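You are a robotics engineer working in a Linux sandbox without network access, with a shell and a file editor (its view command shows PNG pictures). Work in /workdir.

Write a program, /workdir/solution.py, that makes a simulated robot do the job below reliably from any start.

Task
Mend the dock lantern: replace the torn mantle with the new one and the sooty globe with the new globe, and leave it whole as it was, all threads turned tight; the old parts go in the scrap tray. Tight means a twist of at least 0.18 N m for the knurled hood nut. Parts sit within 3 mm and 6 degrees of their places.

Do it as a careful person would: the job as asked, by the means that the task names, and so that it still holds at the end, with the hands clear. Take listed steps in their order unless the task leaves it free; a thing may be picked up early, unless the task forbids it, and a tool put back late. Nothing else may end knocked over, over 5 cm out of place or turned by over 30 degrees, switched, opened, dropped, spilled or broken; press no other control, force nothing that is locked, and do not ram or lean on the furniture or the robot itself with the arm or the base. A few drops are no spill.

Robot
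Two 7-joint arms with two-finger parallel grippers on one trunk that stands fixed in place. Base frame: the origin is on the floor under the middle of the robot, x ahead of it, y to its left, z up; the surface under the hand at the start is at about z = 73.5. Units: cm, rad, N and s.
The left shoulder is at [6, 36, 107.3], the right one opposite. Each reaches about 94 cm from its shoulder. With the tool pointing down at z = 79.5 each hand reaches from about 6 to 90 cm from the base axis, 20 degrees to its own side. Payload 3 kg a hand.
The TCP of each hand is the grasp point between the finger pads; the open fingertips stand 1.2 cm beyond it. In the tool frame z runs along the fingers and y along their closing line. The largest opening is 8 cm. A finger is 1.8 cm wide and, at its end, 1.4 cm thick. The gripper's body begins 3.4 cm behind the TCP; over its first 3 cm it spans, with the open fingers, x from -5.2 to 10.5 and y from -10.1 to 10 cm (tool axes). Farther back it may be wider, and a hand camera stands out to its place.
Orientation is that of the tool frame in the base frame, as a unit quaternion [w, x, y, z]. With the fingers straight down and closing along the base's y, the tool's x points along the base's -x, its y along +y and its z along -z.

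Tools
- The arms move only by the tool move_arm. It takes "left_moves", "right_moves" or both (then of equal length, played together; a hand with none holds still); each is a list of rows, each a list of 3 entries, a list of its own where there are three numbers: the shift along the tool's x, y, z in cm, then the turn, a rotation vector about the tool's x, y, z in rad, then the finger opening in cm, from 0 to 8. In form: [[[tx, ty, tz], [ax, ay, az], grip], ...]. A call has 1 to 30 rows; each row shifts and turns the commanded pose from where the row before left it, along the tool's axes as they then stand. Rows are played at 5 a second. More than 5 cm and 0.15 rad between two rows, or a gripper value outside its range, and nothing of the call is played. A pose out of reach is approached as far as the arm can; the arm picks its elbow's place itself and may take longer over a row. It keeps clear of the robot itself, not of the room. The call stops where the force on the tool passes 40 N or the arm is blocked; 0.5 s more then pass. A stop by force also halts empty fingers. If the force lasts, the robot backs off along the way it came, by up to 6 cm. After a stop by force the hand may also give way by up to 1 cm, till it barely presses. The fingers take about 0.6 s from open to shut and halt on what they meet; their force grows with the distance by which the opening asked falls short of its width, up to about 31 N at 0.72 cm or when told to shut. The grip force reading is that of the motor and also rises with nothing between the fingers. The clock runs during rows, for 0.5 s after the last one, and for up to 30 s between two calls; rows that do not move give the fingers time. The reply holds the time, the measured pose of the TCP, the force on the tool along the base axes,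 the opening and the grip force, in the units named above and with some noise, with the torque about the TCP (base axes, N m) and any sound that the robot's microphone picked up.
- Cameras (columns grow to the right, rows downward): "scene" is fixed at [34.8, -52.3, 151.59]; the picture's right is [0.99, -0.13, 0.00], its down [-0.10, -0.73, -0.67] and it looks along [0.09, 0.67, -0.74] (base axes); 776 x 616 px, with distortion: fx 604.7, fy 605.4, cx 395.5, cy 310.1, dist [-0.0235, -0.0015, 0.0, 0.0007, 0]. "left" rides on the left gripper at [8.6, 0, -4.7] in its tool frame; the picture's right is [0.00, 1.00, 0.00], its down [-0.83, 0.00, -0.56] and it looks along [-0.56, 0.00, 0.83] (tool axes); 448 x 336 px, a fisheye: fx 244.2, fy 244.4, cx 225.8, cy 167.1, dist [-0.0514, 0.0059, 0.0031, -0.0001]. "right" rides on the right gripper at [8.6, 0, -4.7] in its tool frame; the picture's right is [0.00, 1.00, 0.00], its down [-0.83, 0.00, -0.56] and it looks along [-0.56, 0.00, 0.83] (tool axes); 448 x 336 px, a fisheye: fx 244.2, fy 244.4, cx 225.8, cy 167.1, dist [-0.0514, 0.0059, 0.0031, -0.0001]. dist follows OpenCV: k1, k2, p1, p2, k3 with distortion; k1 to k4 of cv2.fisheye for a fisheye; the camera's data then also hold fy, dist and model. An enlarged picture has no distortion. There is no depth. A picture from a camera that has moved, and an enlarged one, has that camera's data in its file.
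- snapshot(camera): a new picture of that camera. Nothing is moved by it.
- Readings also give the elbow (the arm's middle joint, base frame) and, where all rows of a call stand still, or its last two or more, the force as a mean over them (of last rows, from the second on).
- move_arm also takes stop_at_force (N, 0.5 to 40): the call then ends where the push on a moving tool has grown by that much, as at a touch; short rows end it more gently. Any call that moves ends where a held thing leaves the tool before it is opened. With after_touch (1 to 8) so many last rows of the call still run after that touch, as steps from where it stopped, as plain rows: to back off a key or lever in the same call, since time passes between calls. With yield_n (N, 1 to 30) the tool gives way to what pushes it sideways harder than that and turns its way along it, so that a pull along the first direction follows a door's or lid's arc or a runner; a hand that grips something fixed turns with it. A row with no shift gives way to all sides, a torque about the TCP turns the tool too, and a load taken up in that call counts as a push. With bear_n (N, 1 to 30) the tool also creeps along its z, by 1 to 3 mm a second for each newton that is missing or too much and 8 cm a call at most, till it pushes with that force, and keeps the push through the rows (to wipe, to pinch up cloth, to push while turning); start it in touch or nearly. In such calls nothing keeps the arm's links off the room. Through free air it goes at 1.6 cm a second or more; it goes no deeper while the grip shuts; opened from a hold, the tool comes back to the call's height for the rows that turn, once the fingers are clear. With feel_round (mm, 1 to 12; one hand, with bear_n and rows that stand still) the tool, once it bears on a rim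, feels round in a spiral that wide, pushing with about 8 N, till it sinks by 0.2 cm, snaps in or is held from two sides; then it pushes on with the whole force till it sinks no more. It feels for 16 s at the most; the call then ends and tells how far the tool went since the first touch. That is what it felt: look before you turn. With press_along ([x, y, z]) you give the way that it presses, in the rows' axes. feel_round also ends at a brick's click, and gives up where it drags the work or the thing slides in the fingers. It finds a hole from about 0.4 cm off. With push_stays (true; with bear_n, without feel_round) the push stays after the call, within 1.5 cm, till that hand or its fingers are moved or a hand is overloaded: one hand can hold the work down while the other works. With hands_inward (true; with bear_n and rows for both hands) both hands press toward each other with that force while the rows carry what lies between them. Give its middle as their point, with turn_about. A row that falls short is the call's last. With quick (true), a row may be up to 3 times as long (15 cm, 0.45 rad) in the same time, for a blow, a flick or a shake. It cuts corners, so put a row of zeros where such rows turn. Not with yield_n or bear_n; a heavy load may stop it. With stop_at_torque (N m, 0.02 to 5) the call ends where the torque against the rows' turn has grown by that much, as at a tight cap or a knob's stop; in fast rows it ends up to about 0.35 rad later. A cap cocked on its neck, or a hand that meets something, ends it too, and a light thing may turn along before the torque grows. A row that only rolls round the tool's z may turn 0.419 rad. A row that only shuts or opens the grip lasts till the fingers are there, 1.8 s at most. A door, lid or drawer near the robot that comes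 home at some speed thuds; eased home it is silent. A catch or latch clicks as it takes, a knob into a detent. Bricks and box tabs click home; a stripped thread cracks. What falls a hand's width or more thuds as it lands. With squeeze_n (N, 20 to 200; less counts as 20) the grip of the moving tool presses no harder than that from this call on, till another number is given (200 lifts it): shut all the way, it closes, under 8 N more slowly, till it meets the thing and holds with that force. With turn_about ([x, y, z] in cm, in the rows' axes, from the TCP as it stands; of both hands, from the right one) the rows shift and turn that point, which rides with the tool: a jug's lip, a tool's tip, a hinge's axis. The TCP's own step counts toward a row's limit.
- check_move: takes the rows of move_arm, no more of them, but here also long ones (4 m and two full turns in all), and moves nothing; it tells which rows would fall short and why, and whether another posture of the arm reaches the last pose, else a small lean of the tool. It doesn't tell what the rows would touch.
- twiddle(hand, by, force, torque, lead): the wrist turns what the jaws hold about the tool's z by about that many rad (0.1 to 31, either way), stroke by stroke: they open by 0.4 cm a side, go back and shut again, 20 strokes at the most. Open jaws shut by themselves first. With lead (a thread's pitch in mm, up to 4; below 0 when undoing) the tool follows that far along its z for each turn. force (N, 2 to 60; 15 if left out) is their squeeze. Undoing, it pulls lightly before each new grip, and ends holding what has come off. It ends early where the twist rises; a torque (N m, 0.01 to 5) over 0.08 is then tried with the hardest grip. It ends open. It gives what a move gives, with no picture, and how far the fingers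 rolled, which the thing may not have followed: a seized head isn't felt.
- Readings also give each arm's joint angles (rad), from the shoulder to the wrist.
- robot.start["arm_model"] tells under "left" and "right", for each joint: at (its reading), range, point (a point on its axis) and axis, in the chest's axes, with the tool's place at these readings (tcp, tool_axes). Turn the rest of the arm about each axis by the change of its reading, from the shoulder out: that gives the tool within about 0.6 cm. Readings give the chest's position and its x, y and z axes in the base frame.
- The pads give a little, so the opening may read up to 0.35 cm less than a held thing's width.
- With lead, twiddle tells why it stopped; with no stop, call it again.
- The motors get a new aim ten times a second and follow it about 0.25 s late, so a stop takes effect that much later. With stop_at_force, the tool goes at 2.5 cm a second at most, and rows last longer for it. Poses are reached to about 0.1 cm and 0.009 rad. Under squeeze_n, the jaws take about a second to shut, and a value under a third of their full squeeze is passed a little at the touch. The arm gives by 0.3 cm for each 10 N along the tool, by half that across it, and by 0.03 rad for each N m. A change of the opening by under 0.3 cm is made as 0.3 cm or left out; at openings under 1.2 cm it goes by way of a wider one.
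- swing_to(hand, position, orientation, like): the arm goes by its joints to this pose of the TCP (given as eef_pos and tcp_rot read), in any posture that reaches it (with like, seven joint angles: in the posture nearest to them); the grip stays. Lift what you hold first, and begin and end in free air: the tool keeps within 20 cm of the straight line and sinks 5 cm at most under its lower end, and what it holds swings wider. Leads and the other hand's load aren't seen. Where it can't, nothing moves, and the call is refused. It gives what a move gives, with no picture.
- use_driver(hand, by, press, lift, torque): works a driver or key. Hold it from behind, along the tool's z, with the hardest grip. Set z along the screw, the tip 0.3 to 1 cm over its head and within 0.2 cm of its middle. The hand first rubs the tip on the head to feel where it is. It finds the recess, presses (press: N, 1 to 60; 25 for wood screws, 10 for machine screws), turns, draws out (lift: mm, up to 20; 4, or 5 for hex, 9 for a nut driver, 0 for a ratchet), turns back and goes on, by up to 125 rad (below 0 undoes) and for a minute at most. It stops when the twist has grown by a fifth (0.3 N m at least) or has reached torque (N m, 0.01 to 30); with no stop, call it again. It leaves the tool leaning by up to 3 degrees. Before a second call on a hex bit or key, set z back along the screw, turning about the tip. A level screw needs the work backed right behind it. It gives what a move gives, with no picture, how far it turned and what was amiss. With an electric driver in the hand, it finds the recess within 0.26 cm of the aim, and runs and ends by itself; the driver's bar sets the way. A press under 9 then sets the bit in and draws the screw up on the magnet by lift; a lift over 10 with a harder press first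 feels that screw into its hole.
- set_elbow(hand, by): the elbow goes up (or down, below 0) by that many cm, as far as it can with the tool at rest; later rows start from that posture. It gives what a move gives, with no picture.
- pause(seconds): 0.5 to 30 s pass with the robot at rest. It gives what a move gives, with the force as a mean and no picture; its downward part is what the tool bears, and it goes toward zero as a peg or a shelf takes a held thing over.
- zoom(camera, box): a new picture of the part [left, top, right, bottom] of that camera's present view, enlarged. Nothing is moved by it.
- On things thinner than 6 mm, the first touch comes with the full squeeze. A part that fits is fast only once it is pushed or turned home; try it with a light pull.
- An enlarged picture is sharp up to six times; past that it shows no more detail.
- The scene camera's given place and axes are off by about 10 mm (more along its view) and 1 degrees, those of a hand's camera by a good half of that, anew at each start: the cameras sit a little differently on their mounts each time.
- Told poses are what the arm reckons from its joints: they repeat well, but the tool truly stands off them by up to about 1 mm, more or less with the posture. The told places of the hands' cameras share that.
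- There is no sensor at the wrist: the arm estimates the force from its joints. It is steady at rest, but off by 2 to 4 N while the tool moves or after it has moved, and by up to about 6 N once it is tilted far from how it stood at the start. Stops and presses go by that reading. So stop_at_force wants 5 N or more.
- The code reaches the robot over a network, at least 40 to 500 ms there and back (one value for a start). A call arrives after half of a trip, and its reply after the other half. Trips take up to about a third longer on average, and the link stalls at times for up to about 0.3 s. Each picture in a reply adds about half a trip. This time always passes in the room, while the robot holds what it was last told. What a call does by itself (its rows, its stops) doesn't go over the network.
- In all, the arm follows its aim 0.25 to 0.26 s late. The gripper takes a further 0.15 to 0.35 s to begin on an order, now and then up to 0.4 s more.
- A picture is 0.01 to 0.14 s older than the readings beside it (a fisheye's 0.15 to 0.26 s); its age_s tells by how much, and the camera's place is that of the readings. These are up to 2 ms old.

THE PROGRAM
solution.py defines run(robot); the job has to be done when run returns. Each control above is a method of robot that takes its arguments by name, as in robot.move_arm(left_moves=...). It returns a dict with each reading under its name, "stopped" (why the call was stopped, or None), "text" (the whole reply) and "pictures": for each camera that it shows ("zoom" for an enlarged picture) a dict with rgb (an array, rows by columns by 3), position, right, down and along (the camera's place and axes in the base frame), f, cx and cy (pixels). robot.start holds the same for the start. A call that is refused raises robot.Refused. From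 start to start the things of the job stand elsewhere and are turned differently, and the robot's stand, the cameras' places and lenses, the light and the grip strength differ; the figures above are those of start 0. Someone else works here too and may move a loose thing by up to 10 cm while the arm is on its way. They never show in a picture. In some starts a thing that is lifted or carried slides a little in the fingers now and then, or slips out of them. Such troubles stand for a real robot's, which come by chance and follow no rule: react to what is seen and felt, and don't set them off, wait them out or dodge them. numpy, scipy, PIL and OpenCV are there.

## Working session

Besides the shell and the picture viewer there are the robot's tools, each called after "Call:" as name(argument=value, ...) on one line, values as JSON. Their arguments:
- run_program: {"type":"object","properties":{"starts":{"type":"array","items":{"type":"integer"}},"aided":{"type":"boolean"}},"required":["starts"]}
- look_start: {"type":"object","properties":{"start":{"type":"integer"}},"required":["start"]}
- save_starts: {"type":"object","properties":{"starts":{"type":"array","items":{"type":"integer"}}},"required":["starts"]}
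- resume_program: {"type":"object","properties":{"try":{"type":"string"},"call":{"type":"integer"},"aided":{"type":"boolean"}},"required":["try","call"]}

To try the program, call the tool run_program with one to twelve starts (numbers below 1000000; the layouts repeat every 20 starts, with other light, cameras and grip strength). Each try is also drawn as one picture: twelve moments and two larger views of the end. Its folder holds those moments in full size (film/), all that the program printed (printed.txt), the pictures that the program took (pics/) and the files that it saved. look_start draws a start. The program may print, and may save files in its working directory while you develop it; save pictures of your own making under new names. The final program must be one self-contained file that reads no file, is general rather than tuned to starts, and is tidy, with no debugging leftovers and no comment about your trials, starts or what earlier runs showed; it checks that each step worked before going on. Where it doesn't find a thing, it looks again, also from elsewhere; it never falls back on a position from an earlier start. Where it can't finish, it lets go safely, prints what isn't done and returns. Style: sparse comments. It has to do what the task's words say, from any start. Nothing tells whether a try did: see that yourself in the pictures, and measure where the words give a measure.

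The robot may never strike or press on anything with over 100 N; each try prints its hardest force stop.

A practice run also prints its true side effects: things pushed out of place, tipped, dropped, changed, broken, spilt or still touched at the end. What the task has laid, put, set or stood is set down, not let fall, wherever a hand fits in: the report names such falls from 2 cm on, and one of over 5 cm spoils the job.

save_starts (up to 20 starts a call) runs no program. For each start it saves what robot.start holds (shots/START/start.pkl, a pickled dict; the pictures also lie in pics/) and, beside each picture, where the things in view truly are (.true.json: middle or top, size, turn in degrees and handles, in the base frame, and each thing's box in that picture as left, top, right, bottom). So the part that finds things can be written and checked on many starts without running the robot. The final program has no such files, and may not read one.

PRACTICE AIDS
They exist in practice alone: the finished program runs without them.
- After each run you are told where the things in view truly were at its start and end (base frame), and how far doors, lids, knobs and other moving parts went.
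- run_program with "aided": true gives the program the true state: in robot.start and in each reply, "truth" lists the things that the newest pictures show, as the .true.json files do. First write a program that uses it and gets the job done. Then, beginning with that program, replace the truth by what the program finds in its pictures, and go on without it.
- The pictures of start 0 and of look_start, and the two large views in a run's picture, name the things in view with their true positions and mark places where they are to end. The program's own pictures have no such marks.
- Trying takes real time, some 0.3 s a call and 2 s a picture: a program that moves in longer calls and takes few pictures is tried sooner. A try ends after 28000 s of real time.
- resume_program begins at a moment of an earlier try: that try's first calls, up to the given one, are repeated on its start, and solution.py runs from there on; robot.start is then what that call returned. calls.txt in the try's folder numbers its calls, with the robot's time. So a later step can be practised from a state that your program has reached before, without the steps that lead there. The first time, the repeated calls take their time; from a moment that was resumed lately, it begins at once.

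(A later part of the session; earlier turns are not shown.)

```bash
cd /workdir && cat src/z_job.py
```

```text
# ---- the job ----

class Job:
    def __init__(self, robot):
        state = dict(robot.start)
        self.robot = robot
        self.right, self.left = Arm(robot, "right", state), Arm(robot, "left", state)
        self.nut = Part("hood nut", NUT, None, 21.1, 1.3, (0, 0, 1.6), (0,), (2.7, 4.2), (0, 90, 180))
        self.hood = Part("hood", HOOD, "red", 16.9, 1.5, (0, 0, 3.5), (0,), (4.7, 6.4), (0, 180))
        self.head = Part("burner head", HEAD, None, 15.7, 6.7, (0, 0, 2.25), (40, 46), (3.0, 3.7), (0, 58, 90, 180))
        self.old_mantle, self.new_mantle = mantle("torn mantle", "grey"), mantle("new mantle", "white")
        self.old_globe, self.new_globe = globe("sooty globe"), globe("new globe")
        self.stack = [self.old_mantle, self.old_globe, self.head, self.hood, self.nut]
        self.parts = self.stack + [self.new_mantle, self.new_globe]
        self.cap = Turned(*HOOD.lifted(self.hood.seat), *NUT.lifted(self.nut.seat))
        self.lantern = Thing("lantern", BODY)
        self.tray, self.board = Thing("scrap tray", TRAY, "grey"), Thing("spares board", BOARD, "grey")
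        self.leaflet = Thing("leaflet", LEAFLET, "grey")
        self.things = [self.lantern, self.tray, self.board, self.leaflet] + self.parts
        self.strokes, self.tight = int(THREAD / LEAD / (10 * ROLL)) - 1, False

    # the room as known

    def known(self, *but):
        return [t for t in self.things if t.pose is not None and t.hold is None and t not in but]

    def cloud(self, *but):
        return cKDTree(np.vstack([np.zeros((1, 3))] + [t.points() for t in self.known(*but)]))

    def set_lantern(self, T):
        self.lantern.pose = T
        for part in self.stack:
            part.pose = raised(T, part.seat)

    def floor(self, place):
        for thing, half, top in ((self.tray, (10, 7.5), TRAY_FLOOR), (self.board, (10, 6), BOARD_TOP)):
            if thing.pose is not None and np.all(np.abs(apply(inverse(thing.pose), place)[:2]) < half):
                return TABLE + top
        return TABLE

    def on_lantern(self, part):
        return apart(part.pose, self.lantern.pose) < 5 and part.pose[2, 3] > TABLE + 8

    def off_lantern(self, part):
        return not self.on_lantern(part)

    def in_tray(self, part):
        return (part.pose is not None and self.floor(part.middle) == TABLE + TRAY_FLOOR
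                and part.points()[:, 2].min() < TABLE + 1.3)

    def seated(self, part):
        return part in self.stack

    def choose(self, arm, options, cloud, grip, load=(), ways=((0, 5), (0, 11)), bonus=0.0):
        """The index of the tool pose with most room for the joints and the hand, or None if none will do.
        The hand also has to fit at each of the `ways` from there."""
        targets = np.array(options)
        q, room = arm.postures(targets)
        gap = arm.clearance(targets, q, cloud, grip, load, landing=True)
        for way in ways:
            others = np.array([backed(T, *way) for T in options])
            q, more = arm.solve(others, q, 12)
            room = np.minimum(room, more)
            gap = np.minimum(gap, arm.clearance(others, q, cloud, 8, landing=True))
        ease = np.minimum(1, [room / 0.6, gap / 3])
        score = ease.min(0) + 0.3 * ease.sum(0) - 0.05 * np.abs(q - arm.joints).max(1) - 0.2 * abs(q[:, 2]) + bonus
        for T in arm.missed:
            score -= 0.5 * ((norm(targets[:, :2, 3] - T[:2, 3], axis=1) < 6) & (targets[:, :3, 1] @ T[:3, 1] > 0.75))
        score[(room < 0.1) | (gap < 0.15)] = -np.inf
        return int(score.argmax()) if score.max() > -np.inf else None

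    def go_and_watch(self, arm, point, distance, leans=(30,)):
        cloud = self.cloud()
        for more in (0, 8, 16):
            options = [arm.watching(point, distance + more, aim(h, lean)) for h in range(0, 360, 20) for lean in leans]
            best = self.choose(arm, options, cloud, 8, ways=((0, -2.5), (0, 5)))
            if best is not None:
                arm.travel(options[best], cloud)
                return
        raise Trouble(f"the {arm.side} hand can't get over {np.round(point)}")

    def withdraw(self, arm):
        arm.travel(pose((42, 46 * arm.sign, TABLE + 42), aim(180)), self.cloud())

    # finding things

    def survey(self):
        """Finds the lantern and the furniture of the job from high up."""
        sides = {self.leaflet: (38, 3, 0), self.tray: (8, -28, 0), self.board: (10, 27, 0)}
        for x, y in ((40, 20), (55, 15), (33, 35), (55, 35)):
            for arm in (self.left, self.right):
                arm.travel(pose((x, y * arm.sign + 6, TABLE + 45), aim(180, 8)), self.cloud())
            views = [self.right.look(), self.left.look()]
            if self.lantern.pose is None:
                T, good = best_of(f for v in views for f in sight(v, self.cap, [pose((48, 0, TABLE))], 40, "red"))
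                if good < 0.5:
                    continue
                self.set_lantern(pose([*T[:2, 3], TABLE]))
            for thing, side in sides.items():
                if thing.pose is None:
                    for view in views:
                        for other in self.known():
                            view.ignore(other.shape, other.pose)
                    guesses = thing.guesses(self.lantern.pose[:3, 3] + side)
                    T, good = best_of(f for v in views for f in sight(v, thing.shape, guesses, 24, thing.colour))
                    if good > 0.68:
                        thing.pose = raised(T, TABLE - T[2, 3])
            if all(thing.pose is not None for thing in sides):
                return
        if self.tray.pose is None:
            raise Trouble("the lantern or the scrap tray was not found")

    def calibrate(self, arm):
        """Measures how the hand's camera sits, and where the lantern is, from five views of the hood."""
        for _ in range(3):
            foot, views = self.lantern.pose[:3, 3], []
            bearing = arm.bearing(foot)
            for turn, lean, height in ((225, 0, 37), (330, 0, 30), (115, 0, 30), (90, 48, 38), (90, 48, 29)):
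                arm.travel(pose(foot + height * UP, aim(bearing - arm.sign * turn, lean)), self.cloud())
                if not views:
                    T, good = best_of(sight(arm.look(), self.cap, [self.lantern.pose], 14, "red"))
                    if good > 0.5:
                        foot = np.r_[T[:2, 3], TABLE]
                        self.set_lantern(pose(foot))
                views.append(arm.look(foot + 19.5 * UP, 16))
            T, good = line_up(arm, views, self.cap, pose(foot))
            if good > 0.55:
                self.set_lantern(T)
                return
            arm.mount = arm.told_mount
        raise Trouble(f"the {arm.side} camera could not be lined up on the lantern")

    def hiders(self, but=None):
        """The outlines of all that is not glass on the lantern."""
        return BODY.outlines + [o for p in self.stack if p is not but and p.shape is not GLOBE
                                for o in p.shape.lifted(p.seat)]

    def measure_lantern(self, arm, held=None):
        """Measures the lantern's place anew from where the hand is, in the end by its rod."""
        shape = Turned(*BODY.outlines, *[o for p in self.stack for o in p.shape.lifted(p.seat)])
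        for size, reach in ((15, 1.2), (None, 13)):
            view = arm.look(apply(self.lantern.pose, 17 * UP), size) if size else arm.look()
            if held and held.shape is not GLOBE:
                view.ignore(held.shape, view.tool @ held.hold)
            guesses = [self.lantern.pose] + search(view, shape, [self.lantern.pose], reach, 0.25, 2)
            T, good = best_of(fit([view], shape, T, [1, 1, 0, 0, 0, 0], 0.2) for T in guesses)
            if good > 0.4:
                if self.nut not in self.stack:
                    rod = Turned(*ROD.outlines, among=self.hiders())
                    by_rod, good = fit([view], rod, T, [0.2, 0.2, 0, 0, 0, 0], 0.1)
                    T = by_rod if good > 0.5 else T
                moved = apart(T, self.lantern.pose)
                self.set_lantern(T)
                if moved > 1.5:
                    raise Trouble("the lantern has been moved")
                return
        raise Trouble("the lantern is not seen where it was")

    def measure_tray(self, arm, part):
        for shift in ((0, 0), (-8, 0), (6, -8)):
            self.go_and_watch(arm, self.tray.middle + [*shift, 0], 40)
            view = arm.look()
            if part.hold is not None:
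                view.ignore(part.shape, view.tool @ part.hold)
            T, good = best_of(sight(view, TRAY, self.tray.guesses(self.tray.middle), 14, self.tray.colour))
            if good > 0.65:
                T = raised(T, TABLE - T[2, 3])
                for other in self.parts:
                    if other is not part and apart(T, self.tray.pose) > 2 and self.in_tray(other):
                        other.pose = shifted(other.pose, T[:3, 3] - self.tray.pose[:3, 3])
                self.tray.pose = T
                return
        raise Trouble("the scrap tray is not seen where it was")

    def inspect(self, arm, part, guess):
        """A close look at a loose part near a guessed pose; gives its pose, or None if it isn't there."""
        middle = apply(guess, part.shape.middle)
        T, good = part.recognise(arm.look(middle, part.span), guess, self.floor(middle))
        if good < 0.6:
            return None
        part.last_seen = apply(T, part.shape.middle)
        return T

    def find(self, arm, part, place):
        """Looks for a loose part round a place, then farther off, and checks each likely spot from close by."""
        part.pose, tried = None, []
        for shift in ((0, 0), (0, 16), (0, -16), (14, 0), (-10, 0), (8, 30), (8, -30)):
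            centre = np.array([place[0] + shift[0], place[1] + shift[1], TABLE + 2])
            try:
                self.go_and_watch(arm, centre, 40)
            except Trouble:
                continue
            view = arm.look(centre, 50)
            for thing in self.known(self.tray, self.board):
                view.ignore(thing.shape, thing.pose)
            for T, good in sight(view, part.shape, part.guesses(centre), 22, part.colour, 1.0)[:4]:
                middle = apply(T, part.shape.middle)
                if good > 0.4 and all(norm(middle - other) > 1.5 for other in tried):
                    tried.append(middle)
                    try:
                        self.go_and_watch(arm, middle, 17 + 2 * part.shape.radius, leans=(15, 50))
                    except Trouble:
                        continue
                    part.pose = self.inspect(arm, part, T)
                    if part.pose is not None:
                        return
        raise Trouble(f"the {part.name} was not found")

    def look_on_rod(self, arm, part, least):
        """Looks for a part on the rod. Sets its pose, and counts it to the lantern where it sits in its place."""
        shape = Turned(*part.shape.lifted(part.seat), among=self.hiders(part))
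        middle = apply(self.lantern.pose, shape.middle)
        view = arm.look(middle, part.span + 2)
        fits = [fit([view], shape, raised(self.lantern.pose, rise), [0.3, 0.3, 0.3, 0.03, 0.03, 0], 0.2)
                for rise in (0, 0.6, part.entry)]
        T, good = best_of(fits + [(fits[0][0], fits[0][1] + 0.05)])
        off = apply(T, shape.middle) - middle
        self.stack = [p for p in self.stack if p is not part]
        part.pose = T @ pose(part.seat * UP) if good > least else None
        if good > least and norm(off[:2]) < 0.3 and abs(off[2]) < (0.25 if part is self.nut else 0.4) and tilt(T) < 5:
            self.stack.append(part)
            self.set_lantern(self.lantern.pose)

    def locate(self, arm, part):
        """Finds a part that got away: on the rod or on the table."""
        if norm(part.last_seen[:2] - self.lantern.pose[:2, 3]) < 5:
            self.go_and_watch(arm, apply(self.lantern.pose, (part.seat + 2) * UP), 22, leans=(20,))
            self.look_on_rod(arm, part, 0.6)
        if part.pose is None:
            self.find(arm, part, part.last_seen)

    # taking parts

    def plan_grasp(self, arm, part):
        cloud = self.cloud(part, *([self.lantern, *self.stack] if self.on_lantern(part) else []))
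        options, bonus = part.grasps(self.floor(part.middle))
        best = self.choose(arm, options, cloud, part.opening + 0.4, bonus=bonus) if options else None
        if best is None:
            raise Trouble(f"there is no room to take the {part.name}")
        return options[best]

    def over(self, part, grasp):
        """The tool pose over a grasp from which the hand looks and comes down."""
        clear = self.lantern.pose[2, 3] + ROD_TOP + 3.5 - grasp[2, 3] if self.on_lantern(part) else 0
        return raised(grasp, max(clear, 6))

    def follow_part(self, arm, part, grasp, within):
        """Looks at the part anew and gives the grasp that goes with its pose, unless that has changed much."""
        before = part.pose
        if part in self.stack:
            self.measure_lantern(arm)
        else:
            part.pose = self.inspect(arm, part, before)
        if part.pose is not None:
            swing = along(before[:3, :3].T @ part.pose[:3, 2])
            part.pose = pose(part.pose[:3, 3], before[:3, :3] @ swing)
            if norm(part.middle - apply(before, part.shape.middle)) < within and norm(rotvec(swing)) < 0.2:
                return part.pose @ inverse(before) @ grasp
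        raise Trouble(f"the {part.name} is not where it was")

    def close_on(self, arm, part):
        grasp = self.plan_grasp(arm, part)
        arm.grip = 8
        arm.travel(self.over(part, grasp), self.cloud())
        grasp = self.follow_part(arm, part, grasp, 1.5)
        way = 2.5 * (part.pose[:3, 2] if tilt(part.pose) < UPSET else UP)
        arm.grip = part.opening
        arm.go(raised(shifted(grasp, way), arm.tool[2, 3] - grasp[2, 3] - way[2]))
        if arm.line(shifted(grasp, way), 1.0, stop_at_force=9):
            raise Trouble(f"the hand met something over the {part.name}")
        if part not in self.stack:
            grasp = self.follow_part(arm, part, grasp, 0.8)
        arm.settle(shifted(grasp, way), 0.05)
        arm.line(grasp, 0.5, stop_at_force=8)
        if norm(arm.tool[:3, 3] - grasp[:3, 3]) > 0.45:
            raise Trouble(f"the fingers met something at the {part.name}")
        if not arm.state["stopped"]:
            arm.settle(grasp, 0.04)
        self.grip(arm, part)

    def grip(self, arm, part):
        arm.set_grip(0, squeeze_n=part.squeeze)
        if not self.between_fingers(arm, part):
            raise Trouble(f"the fingers missed the {part.name}")

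    @staticmethod
    def between_fingers(arm, part):
        return max(0.15, part.width - 0.5) < arm.width < part.width + 0.5

    def take(self, arm, part):
        """Takes a part and lifts it clear of where it was."""
        if part is self.nut and self.on_lantern(part):
< truncated lines 295-298 >
...old = part.held(arm.tool)
        arm.load = apply(part.hold, part.shape.surface())
        rise = self.lantern.pose[2, 3] + ROD_TOP + 1.5 - part.pose[2, 3] if self.on_lantern(part) else 5
        self.stack = [p for p in self.stack if p is not part]
        if arm.line(raised(arm.tool, rise), 0.5, stop_at_force=10) and self.between_fingers(arm, part):
            raise Trouble(f"the {part.name} did not come up freely")
        self.check_hold(arm, part)

    def check_hold(self, arm, part):
        """Makes sure that the part is still held, and measures how it sits in the fingers."""
        if not self.between_fingers(arm, part):
            raise Trouble(f"the {part.name} slipped out")
        view = arm.look(apply(arm.tool @ part.hold, part.shape.middle), part.span)
        slack = [0.15, 0.15, 0.15, 0.005, 0.015, 0]
        fits = [fit([view], part.shape, view.tool @ part.hold, slack, 0.12)]
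        for drop, angle in grid((0, 0.4, 0.8), (0, -0.2, 0.2)):
            swung = raised(view.tool @ pose(R=spin([0, angle, 0])) @ part.hold, -drop)
            T, good = fit([view], part.shape, swung, np.multiply(slack, [1, 1, 1.5, 1, 4 if angle else 1, 0]), 0.25)
            fits.append((T, good - (0.12 if angle else 0.05)))
        T, good = best_of(fits)
        if good > 0.35:
            part.hold = inverse(view.tool) @ T
            arm.load = apply(part.hold, part.shape.surface())

    def let_go(self, arm, part):
        part.pose = arm.tool @ part.hold
        part.last_seen, part.hold, arm.load = part.middle, None, np.zeros((0, 3))
        arm.set_grip(part.opening, squeeze_n=200)

    # putting parts

    def plan_release(self, arm, part, places, cloud, slants=None, **ways):
        """A pose for the held part at one of the places that suits the arm, as upright as it can be."""
        bearings = np.radians(range(0, 360, 10 if len(places) < 3 else 20))
        for slant in slants or part.stances(part.hold):
            options = [part.resting(place, place[2], slant, bearing)
                       for place in places for bearing in bearings]
            bonus = -0.3 * (np.arange(len(options)) // len(bearings)) / len(places)
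            tools = [T @ inverse(part.hold) for T in options]
            best = self.choose(arm, tools, cloud, part.opening, arm.load, bonus=bonus, **ways)
            if best is not None:
                return options[best]
        raise Trouble(f"there is no room to put the {part.name}")

    def free_spots(self, arm, part):
        """Places on the bare table, between the things that stand on it, the roomiest and nearest first."""
        standing, foot = self.known(part, *self.stack), self.lantern.pose[:2, 3]
        marks = np.vstack([t.points()[:, :2] for t in standing if t in (self.tray, self.board, self.leaflet)]
                          + [foot, foot + [20, 0]]).astype(np.float32)
        hull = cv2.convexHull(marks)
        spots = grid(*np.linspace(marks.min(0), marks.max(0), 45).T)
        inside = np.array([cv2.pointPolygonTest(hull, (float(x), float(y)), True) for x, y in spots])
        room = cKDTree(np.vstack([t.points()[:, :2] for t in standing])).query(spots)[0] - part.shape.radius
        off = spots - foot
        worth = np.minimum(room, 8) - 0.12 * norm(off, axis=1) - 0.4 * np.maximum(0, -arm.sign * off[:, 1])
        chosen = []
        for i in np.argsort(-worth):
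            spot = np.r_[spots[i], TABLE]
            if (len(chosen) < 14 and inside[i] > 0.5 * part.shape.radius and room[i] > 1.5
                    and self.floor(spot) == TABLE and all(norm(spot - other) > 4.5 for other in chosen)):
                chosen.append(spot)
        if not chosen:
            raise Trouble(f"there is no free place for the {part.name}")
        return chosen

    def lower(self, arm, part, goal):
        """Sets the held part down at a pose and looks at where it stands."""
        arm.travel(raised(goal, 3) @ inverse(part.hold), self.cloud())
        self.check_hold(arm, part)
        tool = goal @ inverse(part.hold)
        arm.go(raised(tool, 1.8))
        touched = arm.line(raised(tool, -1.2), 0.25, stop_at_force=5)
        if not touched or arm.tool[2, 3] > tool[2, 3] + 1.0 or not self.between_fingers(arm, part):
            raise Trouble(f"the {part.name} did not touch down where it should")
        self.let_go(arm, part)
        arm.go(raised(arm.tool, 6), 1.5)
        arm.set_grip(8)
        part.pose = self.inspect(arm, part, part.pose)

    def park(self, arm, part):
        self.lower(arm, part, self.plan_release(arm, part, self.free_spots(arm, part), self.cloud()))

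    def scrap(self, arm, part):
        self.measure_tray(arm, part)
        ends = apply(self.tray.pose, [(x, 0, TRAY_FLOOR) for x in (-4.3, 4.3)])
        for other in self.parts:
            if other is not part and self.in_tray(other):
                ends = [max(ends, key=lambda end: norm(end - other.middle))]
        self.lower(arm, part, self.plan_release(arm, part, ends, self.cloud()))
        self.measure_tray(arm, part)

    def thread_on(self, arm, part, R=None):
        """Lowers the held part, with axes R, over the rod as far as it goes."""
        clear = ROD_TOP + 2.5 - part.seat
        if R is None:
            seat, cloud = apply(self.lantern.pose, part.seat * UP), self.cloud(self.lantern, *self.stack)
            ways = ((0, 5), (0, clear + 1), (6.5, clear))
            R = self.plan_release(arm, part, [seat], cloud, [0], ways=ways)[:3, :3]

        def tool_at(rise):
            return pose(self.lantern.pose[:3, 3] + (part.seat + rise) * UP, R) @ inverse(part.hold)

        def left():
            return arm.tool[2, 3] - tool_at(0)[2, 3]

        arm.travel(backed(tool_at(clear), 6.5, 0), self.cloud())
        self.check_hold(arm, part)
        if not part.held_well():
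            raise Trouble(f"the {part.name} has swung in the fingers")
        self.measure_lantern(arm, part)
        arm.go(tool_at(clear))
        arm.settle(tool_at(clear), 0.06)
        if not arm.line(tool_at(part.entry + 0.5), 0.5, stop_at_force=7):
            arm.settle(tool_at(part.entry + 0.5), 0.025)
        down = arm.tool[:3, :3].T @ -UP
        wriggle = [[STILL, (turn * down).tolist(), 0] for turn in (0, 0, 0.1, 0.1, -0.1, -0.1, -0.1, -0.1, 0.1, 0.1)]
        feel = dict(bear_n=5, feel_round=3)
        for rows, how in ((None, None), (wriggle, dict(bear_n=8)), (arm.still(5), feel), (arm.still(5), feel)):
            if rows:
                arm.play(rows, press_along=down.tolist(), **how)
            arm.line(raised(arm.tool, -left() - 0.6), 0.3, stop_at_force=6)
            if not self.between_fingers(arm, part):
                raise Trouble(f"the {part.name} slipped out")
            if left() < (THREAD + 0.25 if part is self.nut else 0.8 if rows else 0.35):
                return
        raise Trouble(f"the {part.name} did not go down the rod")

    def leave_seated(self, arm, part):
        """Lets go, backs off and checks in a picture that the part sits in its place."""
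        self.let_go(arm, part)
        arm.go(self.over(part, arm.tool), 1.5)
        arm.set_grip(8)
        if part is self.nut:
            self.measure_lantern(arm)
        self.look_on_rod(arm, part, 0.35)
        if part not in self.stack:
            raise Trouble(f"the {part.name} does not sit in its place")

    def fit_on(self, arm, part):
        self.thread_on(arm, part)
        self.leave_seated(arm, part)

    # the nut

    def wound_up(self, arm, way):
        """The tool pose that grips the seated nut, with the wrist rolled to where a stroke begins."""
        heading = arm.bearing(self.lantern.pose[:3, 3]) - arm.sign * 225 + way * 120
        return pose(apply(self.lantern.pose, self.nut.seat * UP + self.nut.spot), aim(heading))

    @staticmethod
    def twist(arm, step, **stop):
        """Rolls the gripped nut by ten steps while bearing on it; gives the turn made and whether it met the torque."""
        before = arm.tool
        arm.play(arm.still(3), bear_n=PRESS)
        why = arm.play([[STILL, [0, 0, step], 0]] * 10, bear_n=PRESS, **stop)["stopped"]
        turn = np.sign(step) * rotvec(before[:3, :3].T @ arm.tool[:3, :3])[2]
        return (turn + 1) % (2 * np.pi) - 1, "torque" in (why or "")

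    @staticmethod
    def roll_back(arm, back, to):
        """Opens the fingers round the nut and rolls them back for the next stroke."""
        count, arm.grip = int(abs(back) / ROLL) + 1, 3.8
        arm.play(arm.still() + [[[0, 0, -0.4], STILL, arm.grip]] + [[STILL, [0, 0, back / count], arm.grip]] * count)
        arm.settle(to, 0.07)

    def unscrew(self, arm, nut):
        arm.grip = 8
        arm.travel(raised(self.wound_up(arm, -1), 6.5), self.cloud())
        self.measure_lantern(arm)
        start = self.wound_up(arm, -1)
        rise = np.clip(nut.pose[2, 3] - self.lantern.pose[2, 3] - nut.seat, 0, THREAD)
        arm.grip = nut.opening
        arm.go(raised(start, rise + 3))
        if arm.line(raised(start, rise), 0.5, stop_at_force=8):
            raise Trouble("the hand met something over the nut")
        arm.settle(raised(start, rise))
        while self.strokes:
            self.grip(arm, nut)
            self.strokes -= 1
            turn, _ = self.twist(arm, -ROLL)
            rise += turn * LEAD
            self.roll_back(arm, turn, raised(start, rise))
        arm.play([[STILL, [0, 0, -ROLL], arm.grip]] * 3)
        for _ in range(5):
            reply = arm.call("twiddle", hand=arm.side, by=-15, force=25, lead=-20 * np.pi * LEAD)
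            if "come off" in (reply["stopped"] or ""):
                self.grip(arm, nut)
                nut.pose = pose(arm.tool[:3, 3] - nut.spot)
                return
        raise Trouble("the nut does not come off")

    def screw_on(self, arm, nut):
        across = self.wound_up(arm, 1)[:3, :3] @ nut.hold[:3, 0]
        self.thread_on(arm, nut, spin(np.arctan2(across[1], across[0]) * UP))
        start, depth, met, firm = self.wound_up(arm, 1), 0.0, False, 0
        while True:
            turn, met = self.twist(arm, 0.1 if met else ROLL, stop_at_torque=TIGHT)
            firm = firm + 1 if met and turn < 0.15 else 0
            if firm and depth > 0.85 * THREAD:
                turn += self.twist(arm, 0.05)[0]
            depth += max(turn, 0.3) * LEAD
            if firm == 3 or depth > 1.5 * THREAD:
                break
            self.roll_back(arm, -turn, raised(start, max(0, THREAD - depth)))
            self.grip(arm, nut)
        self.tight = firm == 3 and depth > 0.85 * THREAD
        self.leave_seated(arm, nut)

    # the whole

    def recover(self, arm, part):
        """After a step that failed: takes stock of the part and gets the hand into free air."""
        def rise():
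            return arm.line(raised(arm.tool, max(2, TABLE + 33 - arm.tool[2, 3])), 0.5, stop_at_force=10)

        arm.missed.append(arm.tool)
        if part.hold is not None:
            if self.between_fingers(arm, part) and not rise():
                return
            self.let_go(arm, part)
            part.pose = None
        elif arm.width < 7:
            arm.set_grip(min(8, max(part.opening, arm.width + 0.6 * (arm.grip == 0))), squeeze_n=200)
        rise()

    def move(self, arm, part, put, done):
        """Takes a part and puts it somewhere, till it is seen to be there. A part that lay, or that would not go
        on, is first stood on the table and taken anew."""
        anew = False
        for _ in range(12):
            try:
                if part.hold is None:
                    if part.pose is None:
                        self.locate(arm, part)
                    if done(part):
                        return
                    self.take(arm, part)
                    anew = done == self.seated and not (tilt(part.pose) < UPSET and part.held_well())
                (self.park if anew else put)(arm, part)
            except Trouble as trouble:
                print(f"Trying again, as {trouble}.")
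                self.recover(arm, part)
                anew = anew or done == self.seated
        raise Trouble(f"the {part.name} could not be moved")

    def prepare(self):
        self.survey()
        self.withdraw(self.right)
        self.calibrate(self.left)
        place = self.lantern.pose[:3, 3] + [10, 27, 0] if self.board.pose is None else self.board.middle
        for part in (self.new_globe, self.new_mantle):
            self.find(self.left, part, place)
        self.withdraw(self.left)
        self.calibrate(self.right)

    def finish(self):
        self.withdraw(self.right)
        if not self.tight:
            raise Trouble("the nut did not take the full twist")

    def give_up(self):
        """Sets down what is held and clears the hands away, as far as that can be done."""
        for arm in (self.right, self.left):
            try:
                for part in self.parts:
                    if part.hold is not None and len(arm.load):
                        self.park(arm, part)
                self.withdraw(arm)
            except (Trouble, self.robot.Refused) as trouble:
                print(f"The {arm.side} hand stays where it is, as {trouble}.")

    def steps(self):
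        right, left = self.right, self.left
        off, away, on = (self.park, self.off_lantern), (self.scrap, self.in_tray), (self.fit_on, self.seated)
        return [("finding the things", self.prepare),
                ("taking the nut off", self.move, right, self.nut, *off),
                ("taking the hood off", self.move, right, self.hood, *off),
                ("taking the burner head off", self.move, right, self.head, *off),
                ("scrapping the sooty globe", self.move, right, self.old_globe, *away),
                ("scrapping the torn mantle", self.move, right, self.old_mantle, *away),
                ("clearing the right hand away", self.withdraw, right),
                ("fitting the new mantle", self.move, left, self.new_mantle, *on),
                ("fitting the new globe", self.move, left, self.new_globe, *on),
                ("clearing the left hand away", self.withdraw, left),
                ("putting the burner head back", self.move, right, self.head, *on),
                ("putting the hood back", self.move, right, self.hood, *on),
                ("screwing the nut on", self.move, right, self.nut, self.screw_on, self.seated),
                ("making sure that the nut is tight", self.finish)]

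    def work(self, steps):
        for i, (_, step, *arguments) in enumerate(steps):
            try:
                self.right.missed, self.left.missed = [], []
                step(*arguments)
            except (Trouble, self.robot.Refused) as trouble:
                print(f"Stopped, as {trouble}. Not done: {'; '.join(name for name, *_ in steps[i:])}.")
                self.give_up()
                return
        print("The lantern is mended.")


def run(robot):
    job = Job(robot)
    job.work(job.steps())
```

```bash
cd /workdir && cat src/y_things.py
```

```text
# ---- the things ----

class Thing:
    """Something on the table: its shape, its colour if that helps to find it, and its pose once found."""

    def __init__(self, name, shape, colour=None):
        self.name, self.shape, self.colour = name, shape, colour
        self.pose = self.hold = None

    @property
    def middle(self):
        return apply(self.pose, self.shape.middle)

    def points(self):
        return apply(self.pose, self.shape.surface())

    def guesses(self, place):
        return [pose([*place[:2], TABLE], spin(np.radians(a) * UP))
                for a in (range(-125, -54, 5) if self.shape is LEAFLET else range(0, 180, 8))]


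class Part(Thing):
    """A part that goes on the lantern's rod; while it is held, `hold` is its pose in the tool's frame.

    seat: height of its foot on the lantern; entry: how far over the seat its close fit begins; spot: where in its
    own frame the TCP takes it; leans: the hand's leans that clear the rod; widths: gripped and open; slants: the
    tilts in which it can come to rest."""

    def __init__(self, name, shape, colour, seat, entry, spot, leans, widths, slants, squeeze=200):
        super().__init__(name, shape, colour)
        self.seat, self.entry, self.spot, self.leans = seat, entry, np.array(spot, float), leans
        self.width, self.opening = widths
        self.slants, self.squeeze = slants, squeeze
        self.span = 2.6 * shape.radius + 3
        self.last_seen = None

    def resting(self, place, floor, slant=0.0, bearing=0.0):
        R = spin(bearing * UP) @ spin([0, np.radians(slant), 0])
        return pose([*(place - R @ self.shape.middle)[:2], floor + self.shape.resting(R[:, 2])], R)

    def stances(self, hold):
        """The tilts, most upright first, from which the part settles when let go, with the hand off the table."""
        tipping = np.degrees(np.arctan2(max(r for r, h in self.shape.outlines[0] if h == 0), self.shape.middle[2]))
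        slants = sorted({min(180, rest + share * tipping) for rest in self.slants for share in (0, 0.2, 0.35, 0.5)})
        spheres = np.vstack([HAND, [(x, 0, 1.2, 0.3) for x in (-0.95, 0.95)]])
        return [s for slant in slants for s in {slant, -slant % 360}
                if (apply(self.resting(UP, 0, s) @ inverse(hold), spheres[:, :3])[:, 2] - spheres[:, 3]).min() > -0.3]

    def grasps(self, floor):
        """Tool poses that take the part, and for each a bonus for how well it serves to stand the part up."""
        T, sides = self.pose, (1, -1) if self.spot[1] else (1,)
        if tilt(T) < UPSET:
            kinds = [(lean, -0.05 * i) for i, lean in enumerate(self.leans)]
            if T[2, 3] < floor + 4:
                kinds += [(lean, -1.5) for lean in (0, 22, 44) if abs(lean - self.leans[0]) > 10]
            options = [T @ pose(spin(np.radians(h) * UP) @ (self.spot * [1, side, 1]), aim(h, lean))
                       for lean, _ in kinds for side in sides for h in range(0, 360, 10)]
            return options, np.repeat([bonus for _, bonus in kinds], len(options) // len(kinds))
        options, bonus, body = [], [], cKDTree(self.points())
        headings = np.degrees(np.arctan2(T[1, 2], T[0, 2])) + np.arange(0, 360, 20 if tilt(T) > 160 else 180)
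        for heading, lean in grid(headings, (60, 53, 47, 35, 15, 0, -12, -20, -27)):
            R = aim(heading, lean)
            for side in sides:
                G = pose(apply(T, min(self.spot[2], self.shape.height - 0.5) * UP) + side * self.spot[1] * R[:, 1], R)
                G = raised(G, max(0, floor + 0.15 - apply(G, [(x, 0, 1.2) for x in (-0.95, 0.95)])[:, 2].min()))
                stances = self.stances(self.held(G))
                if stances and (body.query(apply(G, HAND[:, :3]))[0] > HAND[:, 3] - 0.2).all():
                    options.append(G)
                    bonus.append(-0.025 * min(stances[0], 360 - stances[0]))
        return options, np.array(bonus)

    def held(self, tool):
        """The part's pose in the frame of a tool that closes on it, with its y along the closing line."""
        hold = inverse(tool) @ self.pose
        if not self.spot[1]:
            hold[1, 3] -= apply(hold, self.spot[2] * UP)[1]
        axis = hold[:3, 2]
        across = unit(np.cross([0, 1, 0], axis))
        return pose(hold[:3, 3], np.c_[across, np.cross(axis, across), axis])

    def held_well(self):
        """Whether the hand leans to the part as it has to for putting it on the rod."""
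        lean = np.degrees(np.arctan2(self.hold[0, 2], -self.hold[2, 2]))
        return min(self.leans) - 5 < lean < max(self.leans) + 5

    def guesses(self, place, floor=TABLE + 0.4, step=30):
        return [self.resting(place, floor, slant, np.radians(bearing)) for slant in self.slants
                for bearing in range(0, 360, 360 if slant % 180 == 0 else 60 if slant < 20 else step)]

    def recognise(self, view, guess, floor):
        """The part's pose in a close view, near a guessed one, and how well it fits."""
        def tried(guesses, keep):
            starts = search(view, self.shape, guesses, 2.2, 0.1 + 0.03 * self.shape.radius, keep)
            return [fit([view], self.shape, T, [1, 1, 0.5, 0.1, 0.1, 0], 0.25) for T in starts]

        fits = tried([guess], 1)
        T, good = best_of(fits)
        if good < 0.8 or tilt(T) > UPSET:
            T, good = best_of(fits + tried(self.guesses(apply(guess, self.shape.middle), floor, 15), 8))
        if T is None:
            return T, good
        middle, fits = apply(T, self.shape.middle), [(T, good)]
        if tilt(T) < 20:
            level = self.resting(middle, floor)
            for start, slack, favour in ((level, 0.03, 0.06), (pose(middle - self.shape.middle), 0.5, 0.03)):
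                other, better = fit([view], self.shape, start, [1, 1, slack, 0, 0, 0], 0.25)
                fits.append((other, better + favour))
        elif abs(tilt(T) - 90) < 20:
            reverse = self.resting(middle, floor, tilt(T), np.arctan2(-T[1, 2], -T[0, 2]))
            fits.append(fit([view], self.shape, reverse, [1, 1, 0.5, 0.1, 0.1, 0], 0.25))
        return best_of(fits)


def mantle(name, colour):
    return Part(name, MANTLE, colour, 9.7, 6.0, (-0.2, 0, 5.9), (52, 47, 60), (2.1, 3.8), (0, 99), squeeze=20)


def globe(name):
    return Part(name, GLOBE, None, 9.7, 1.1, (-0.18, 3.93, 7.5), (45, 50), (0.4, 1.7), (0, 10, 90))


def sight(view, shape, guesses, reach, colour=None, spacing=0.0):
    """Likely poses of a shape in a wide view, with their quality, best first."""
    tolerance = 0.2 + 0.055 * shape.radius
    turns = [0, 0, 0.2] if isinstance(shape, Panels) else [0.15 * (len(guesses) > 1)] * 2 + [0]
    starts = search(view, shape, guesses, reach, tolerance, 6, colour, spacing)
    return sorted((fit([view], shape, T, [3, 3, 0.7, *turns], 1.5 * tolerance) for T in starts), key=lambda f: -f[1])
```

```bash
cd /workdir && cat src/c_arm.py
```

```text
# ---- moving ----

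class Trouble(Exception):
    """A step did not work out."""


# Spheres that cover the hand: tool x, y, z and radius.
HAND = np.array([(0, y, z, r) for y in np.linspace(-8.4, 8.4, 9) for z, r in ((-5.3, 2.2), (-8.5, 3.0))]
                + [(-3.8, 0, -5.9, 1.9), (-3.8, 0, -7.8, 1.9), (9.6, 0, -6.7, 2.1), (7, 0, -8, 1.2), (4.5, 0, -9, 1.2),
                   (0, 0, -14, 5.2), (0, 6.5, -14, 3.2), (0, -6.5, -14, 3.2), (0, 0, -20, 6.0), (0, 0, -26, 6.5)])
STILL = [0.0, 0.0, 0.0]


class Arm:
    def __init__(self, robot, side, state):
        self.robot, self.side, self.state = robot, side, state
        self.sign = 1 if side == "left" else -1
        model = robot.start["arm_model"][side]
        chest = pose(state["chest position"], np.array(state["chest axes"]).T)
        self.zero, self.limits = np.array(model["at"]), np.array(model["range"]).T
        self.pivots, self.axes = apply(chest, model["point"]), unit(np.array(model["axis"]) @ chest[:3, :3].T)
        self.home = chest @ pose(model["tcp"], spin(rotvec(np.array(model["tool_axes"]).T)))
        camera = robot.start["pictures"][side]
        self.told_mount = inverse(self.home) @ pose(camera["position"], self.camera_axes(camera))
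        self.mount = self.told_mount
        self.grip, self.load = 8.0, np.zeros((0, 3))
        self.missed = []  # tool poses at which something went wrong

    @staticmethod
    def camera_axes(picture):
        return spin(rotvec(np.c_[picture["right"], picture["down"], picture["along"]]))

    @property
    def tool(self):
        w, x, y, z = self.state[self.side + "_tcp_rot"]
        return pose(self.state[self.side + "_eef_pos"], Rotation.from_quat([x, y, z, w]).as_matrix())

    @property
    def joints(self):
        return np.array(self.state[self.side + "_joint angles"])

    @property
    def width(self):
        return self.state[self.side + "_width"]

    def bearing(self, point):
        """The direction of a point from the shoulder, in degrees."""
        return np.degrees(np.arctan2(*(point - self.pivots[0])[1::-1]))

    def call(self, control, **arguments):
        reply = getattr(self.robot, control)(**arguments)
        self.state.update(reply)
        return reply

    # kinematics, for many postures at once

    def forward(self, q):
        R, t = np.tile(np.eye(3), (len(q), 1, 1)), np.zeros((len(q), 3))
        pivots, axes = np.empty((2, len(q), 7, 3))
        for i in range(7):
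            pivots[:, i], axes[:, i] = R @ self.pivots[i] + t, R @ self.axes[i]
            R = R @ spin(np.outer(q[:, i] - self.zero[i], self.axes[i]))
            t = pivots[:, i] - R @ self.pivots[i]
        return R @ self.home[:3, 3] + t, R @ self.home[:3, :3], pivots, axes

    def solve(self, targets, q, rounds=40):
        """Joint angles for tool poses, and the room to the joints' limits (below 0 where out of reach)."""
        low, high = self.limits
        for i in range(rounds):
            place, R, pivots, axes = self.forward(q)
            error = np.c_[(targets[:, :3, 3] - place) / 40, rotvec(targets[:, :3, :3] @ R.swapaxes(1, 2))]
            J = np.concatenate([np.cross(axes, place[:, None] - pivots) / 40, axes], 2).swapaxes(1, 2)
            undo = J.swapaxes(1, 2) @ np.linalg.inv(J @ J.swapaxes(1, 2) + 1e-3 * np.eye(6))
            ease = np.maximum(0, 0.3 - (q - low)) - np.maximum(0, 0.3 - (high - q))
            ease[:, 2] -= 0.15 * q[:, 2]
            ease = ease[..., None] * (i < 0.6 * rounds)
            step = (undo @ (error[..., None] - J @ ease) + ease)[..., 0]
            q = np.clip(q + step / np.maximum(1, np.abs(step).max(1, keepdims=True) / 0.4), low, high)
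        room = np.minimum(q - low, high - q).min(1)
        return q, np.where(norm(error, axis=1) < 5e-3, room, -1.0)

    def postures(self, targets):
        """The best of three wrist rolls for each tool pose."""
        bearing = np.arctan2(*(targets[:, 1::-1, 3] - self.pivots[0, 1::-1]).T) * self.axes[0, 2]
        seeds = np.array([[b, 0, 0, 2, 0, 1.2, roll] for b in bearing for roll in (-3, -0.8, 1.5)])
        q, room = self.solve(np.repeat(targets, 3, 0), seeds)
        best = room.reshape(-1, 3).argmax(1) + 3 * np.arange(len(targets))
        return q[best], room[best]

    def clearance(self, targets, q, cloud, grip, load=(), landing=False):
        """The least gap from hand, forearm and load to the points in `cloud` and to the table, which fingers and
        load may touch when `landing`."""
        fingers = [(0, s * (grip / 2 + y), z, r) for s in (1, -1)
                   for y, z, r in ((0.7, 0.5, 0.9), (0.8, -0.6, 1.0), (1.7, -2.4, 1.2))]
        loose = np.vstack([fingers, np.pad(np.reshape(load, (-1, 3)), ((0, 0), (0, 1)))])
        spheres = np.vstack([loose, HAND])
        centres = spheres[:, :3] @ targets[:, :3, :3].swapaxes(1, 2) + targets[:, None, :3, 3]
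        _, _, pivots, axes = self.forward(q)
        share = np.linspace(0, 1, 6)[:, None]
        forearm = pivots[:, 4, None] * (1 - share) + pivots[:, 3, None] * share
        centres = np.concatenate([centres, forearm, forearm[:, :3] + 6 * axes[:, 5, None]], 1)
        radii = np.r_[spheres[:, 3], [7.3] * 9]
        over_table = (centres[..., 2] - radii)[:, len(loose) * landing:].min(1) - TABLE + 0.5
        return np.minimum((cloud.query(centres, distance_upper_bound=14)[0] - radii).min(1), over_table)

    # motion

    def play(self, rows, **options):
        for i in range(0, len(rows), 30):
            reply = self.call("move_arm", **{self.side + "_moves": rows[i:i + 30]}, **options)
            if reply["stopped"]:
                break
        return reply

    def still(self, count=1):
        return [[STILL, STILL, float(self.grip)]] * count

    def set_grip(self, opening, **options):
        self.grip = opening
        self.play(self.still(), **options)
        return self.width

    def follow(self, path, **options):
        """Plays a list of tool poses and lets the arm come to rest; tells whether it was stopped."""
        steps = [inverse(a) @ b for a, b in zip([self.tool] + path, path)]
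        rows = [[s[:3, 3].tolist(), rotvec(s[:3, :3]).tolist(), float(self.grip)] for s in steps]
        return bool(self.play(rows + self.still(1), **options)["stopped"])

    def line(self, target, step=3.5, **options):
        start = self.tool
        shift, turn = target[:3, 3] - start[:3, 3], rotvec(target[:3, :3] @ start[:3, :3].T)
        count = int(max(norm(shift) / step, norm(turn) / 0.14)) + 1
        return self.follow([pose(start[:3, 3] + shift * s, spin(turn * s) @ start[:3, :3])
                            for s in np.arange(1, count + 1) / count], **options)

    def go(self, target, step=3.5):
        if self.line(target, step):
            raise Trouble(f"the {self.side} arm was stopped: {self.state['stopped']}")

    def settle(self, target, within=0.03):
        for _ in range(4):
            now = self.tool
            shift, turn = target[:3, 3] - now[:3, 3], rotvec(target[:3, :3] @ now[:3, :3].T)
            if norm(shift) < within and norm(turn) < 0.006:
                break
            self.go(pose(now[:3, 3] + 0.85 * shift, spin(0.85 * turn) @ now[:3, :3]))

    @staticmethod
    def sweeps(start, end):
        """Paths between two poses, with the wrist rolled the short and the long way round."""
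        leans = [rotvec(along(-T[:3, 2])) for T in (start, end)]
        rolls = [spin(lean).T @ T[:3, :3] for lean, T in zip(leans, (start, end))]
        short = rotvec(rolls[1] @ rolls[0].T)[2]
        shift, sway = end[:3, 3] - start[:3, 3], leans[1] - leans[0]
        for roll in (short, short - np.copysign(2 * np.pi, short)):
            count = int(max(norm(shift) / 3.5, (norm(sway) + abs(roll)) / 0.14)) + 1
            yield [pose(start[:3, 3] + shift * s, spin(leans[0] + sway * s) @ spin(roll * s * UP) @ rolls[0])
                   for s in np.arange(1, count + 1) / count]

    def track(self, path, q):
        """The postures along a path from posture q, or None where it would run into a joint's limit."""
        postures = [q]
        for T in path:
            q, room = self.solve(T[None], postures[-1][None], 6)
            if room[0] < 0.03:
                return None
            postures.append(q[0])
        return np.array(postures[1:])

    def cross(self, target, cloud):
        """Goes up as far as needed and across, to a pose or over it; tells whether it got there."""
        start = self.tool
        for height in [TABLE, *np.arange(min(start[2, 3], target[2, 3]) + 3, TABLE + 46, 3)]:
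            a, b = (raised(T, max(0, height - T[2, 3])) for T in (start, target))
            for path in self.sweeps(a, b):
                q = self.track(path, self.joints)
                if q is None or self.track([(b + target) / 2, target], q[-1]) is None:
                    continue
                gaps = self.clearance(np.array(path), q, cloud, self.grip, self.load)
                if gaps.min() > min(2.5, max(gaps[-1] - 0.2, 1.0)):
                    if a[2, 3] > start[2, 3] + 0.1:
                        self.go(a)
                    if self.follow(path):
                        raise Trouble(f"the {self.side} arm was stopped: {self.state['stopped']}")
                    return norm(self.tool[:3, 3] - b[:3, 3]) < 1 and norm(rotvec(self.tool[:3, :3].T @ b[:3, :3])) < 0.08
                break
        return False

    def hub(self, T):
        """An upright pose high over T, at an easy distance from the shoulder."""
        shoulder, level = self.pivots[0], along(-T[:3, 2]).T @ T[:3, :3]
        out = (T[:3, 3] - shoulder) * [1, 1, 0]
        place = shoulder + unit(out) * np.clip(norm(out), 38, 55)
        return pose([*place[:2], TABLE + 44], level)

    def swing(self, target):
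        """Changes, high up, to the posture from which a pose is best reached."""
        self.missed.append(target)
        q, hub = self.postures(target[None])[0], self.hub(target)
        for T in next(self.sweeps(target, hub)):
            q = self.solve(T[None], q, 6)[0]
        self.go(raised(self.tool, max(0, TABLE + 33 - self.tool[2, 3])))
        self.go(self.hub(self.tool))
        x, y, z, w = Rotation.from_matrix(hub[:3, :3]).as_quat().tolist()
        try:
            self.call("swing_to", hand=self.side, position=hub[:3, 3].tolist(), orientation=[w, x, y, z],
                      like=q[0].tolist())
        except self.robot.Refused as refusal:
            raise Trouble(f"the {self.side} arm can't swing round: {refusal}")

    def travel(self, target, cloud):
        """Goes to a pose in free air, keeping clear of the points in `cloud`."""
        if not self.cross(target, cloud):
            self.swing(target)
            if not self.cross(target, cloud):
                raise Trouble(f"the {self.side} arm found no way")
        if self.tool[2, 3] > target[2, 3] + 0.3:
            self.go(target)

    def look(self, point=None, size=None):
        """A picture: the whole view, or enlarged to `size` cm across at a point."""
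        if point is None:
            picture = self.call("snapshot", camera=self.side)["pictures"][self.side]
        else:
            whole = self.robot.start["pictures"][self.side]
            local = apply(inverse(self.tool @ self.mount), point)
            angle = np.arctan2(norm(local[:2]), local[2])
            centre = whole["f"] * angle * (1 + whole["dist"][0] * angle ** 2) * unit(local[:2]) + [whole["cx"],
                                                                                                   whole["cy"]]
            half = np.clip(whole["f"] * np.arctan(size / 2 / norm(local)), 37, 160)
            last = np.array(whole["rgb"].shape[1::-1]) - 1
            centre = np.clip(centre, 20, last - 20)
            box = np.r_[np.maximum(centre - half, 0), np.minimum(centre + half, last)]
            picture = self.call("zoom", camera=self.side, box=[int(b) for b in box])["pictures"]["zoom"]
        tool = pose(self.tool[:3, 3], self.camera_axes(picture) @ self.told_mount[:3, :3].T)
        return View(picture, tool, self.width, self)

    def watching(self, point, distance, R):
        """The tool pose, with axes R, that has a point in the middle of the camera's view."""
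        return pose(point - R @ apply(self.mount, [0, -0.1 * distance, distance]), R)
```

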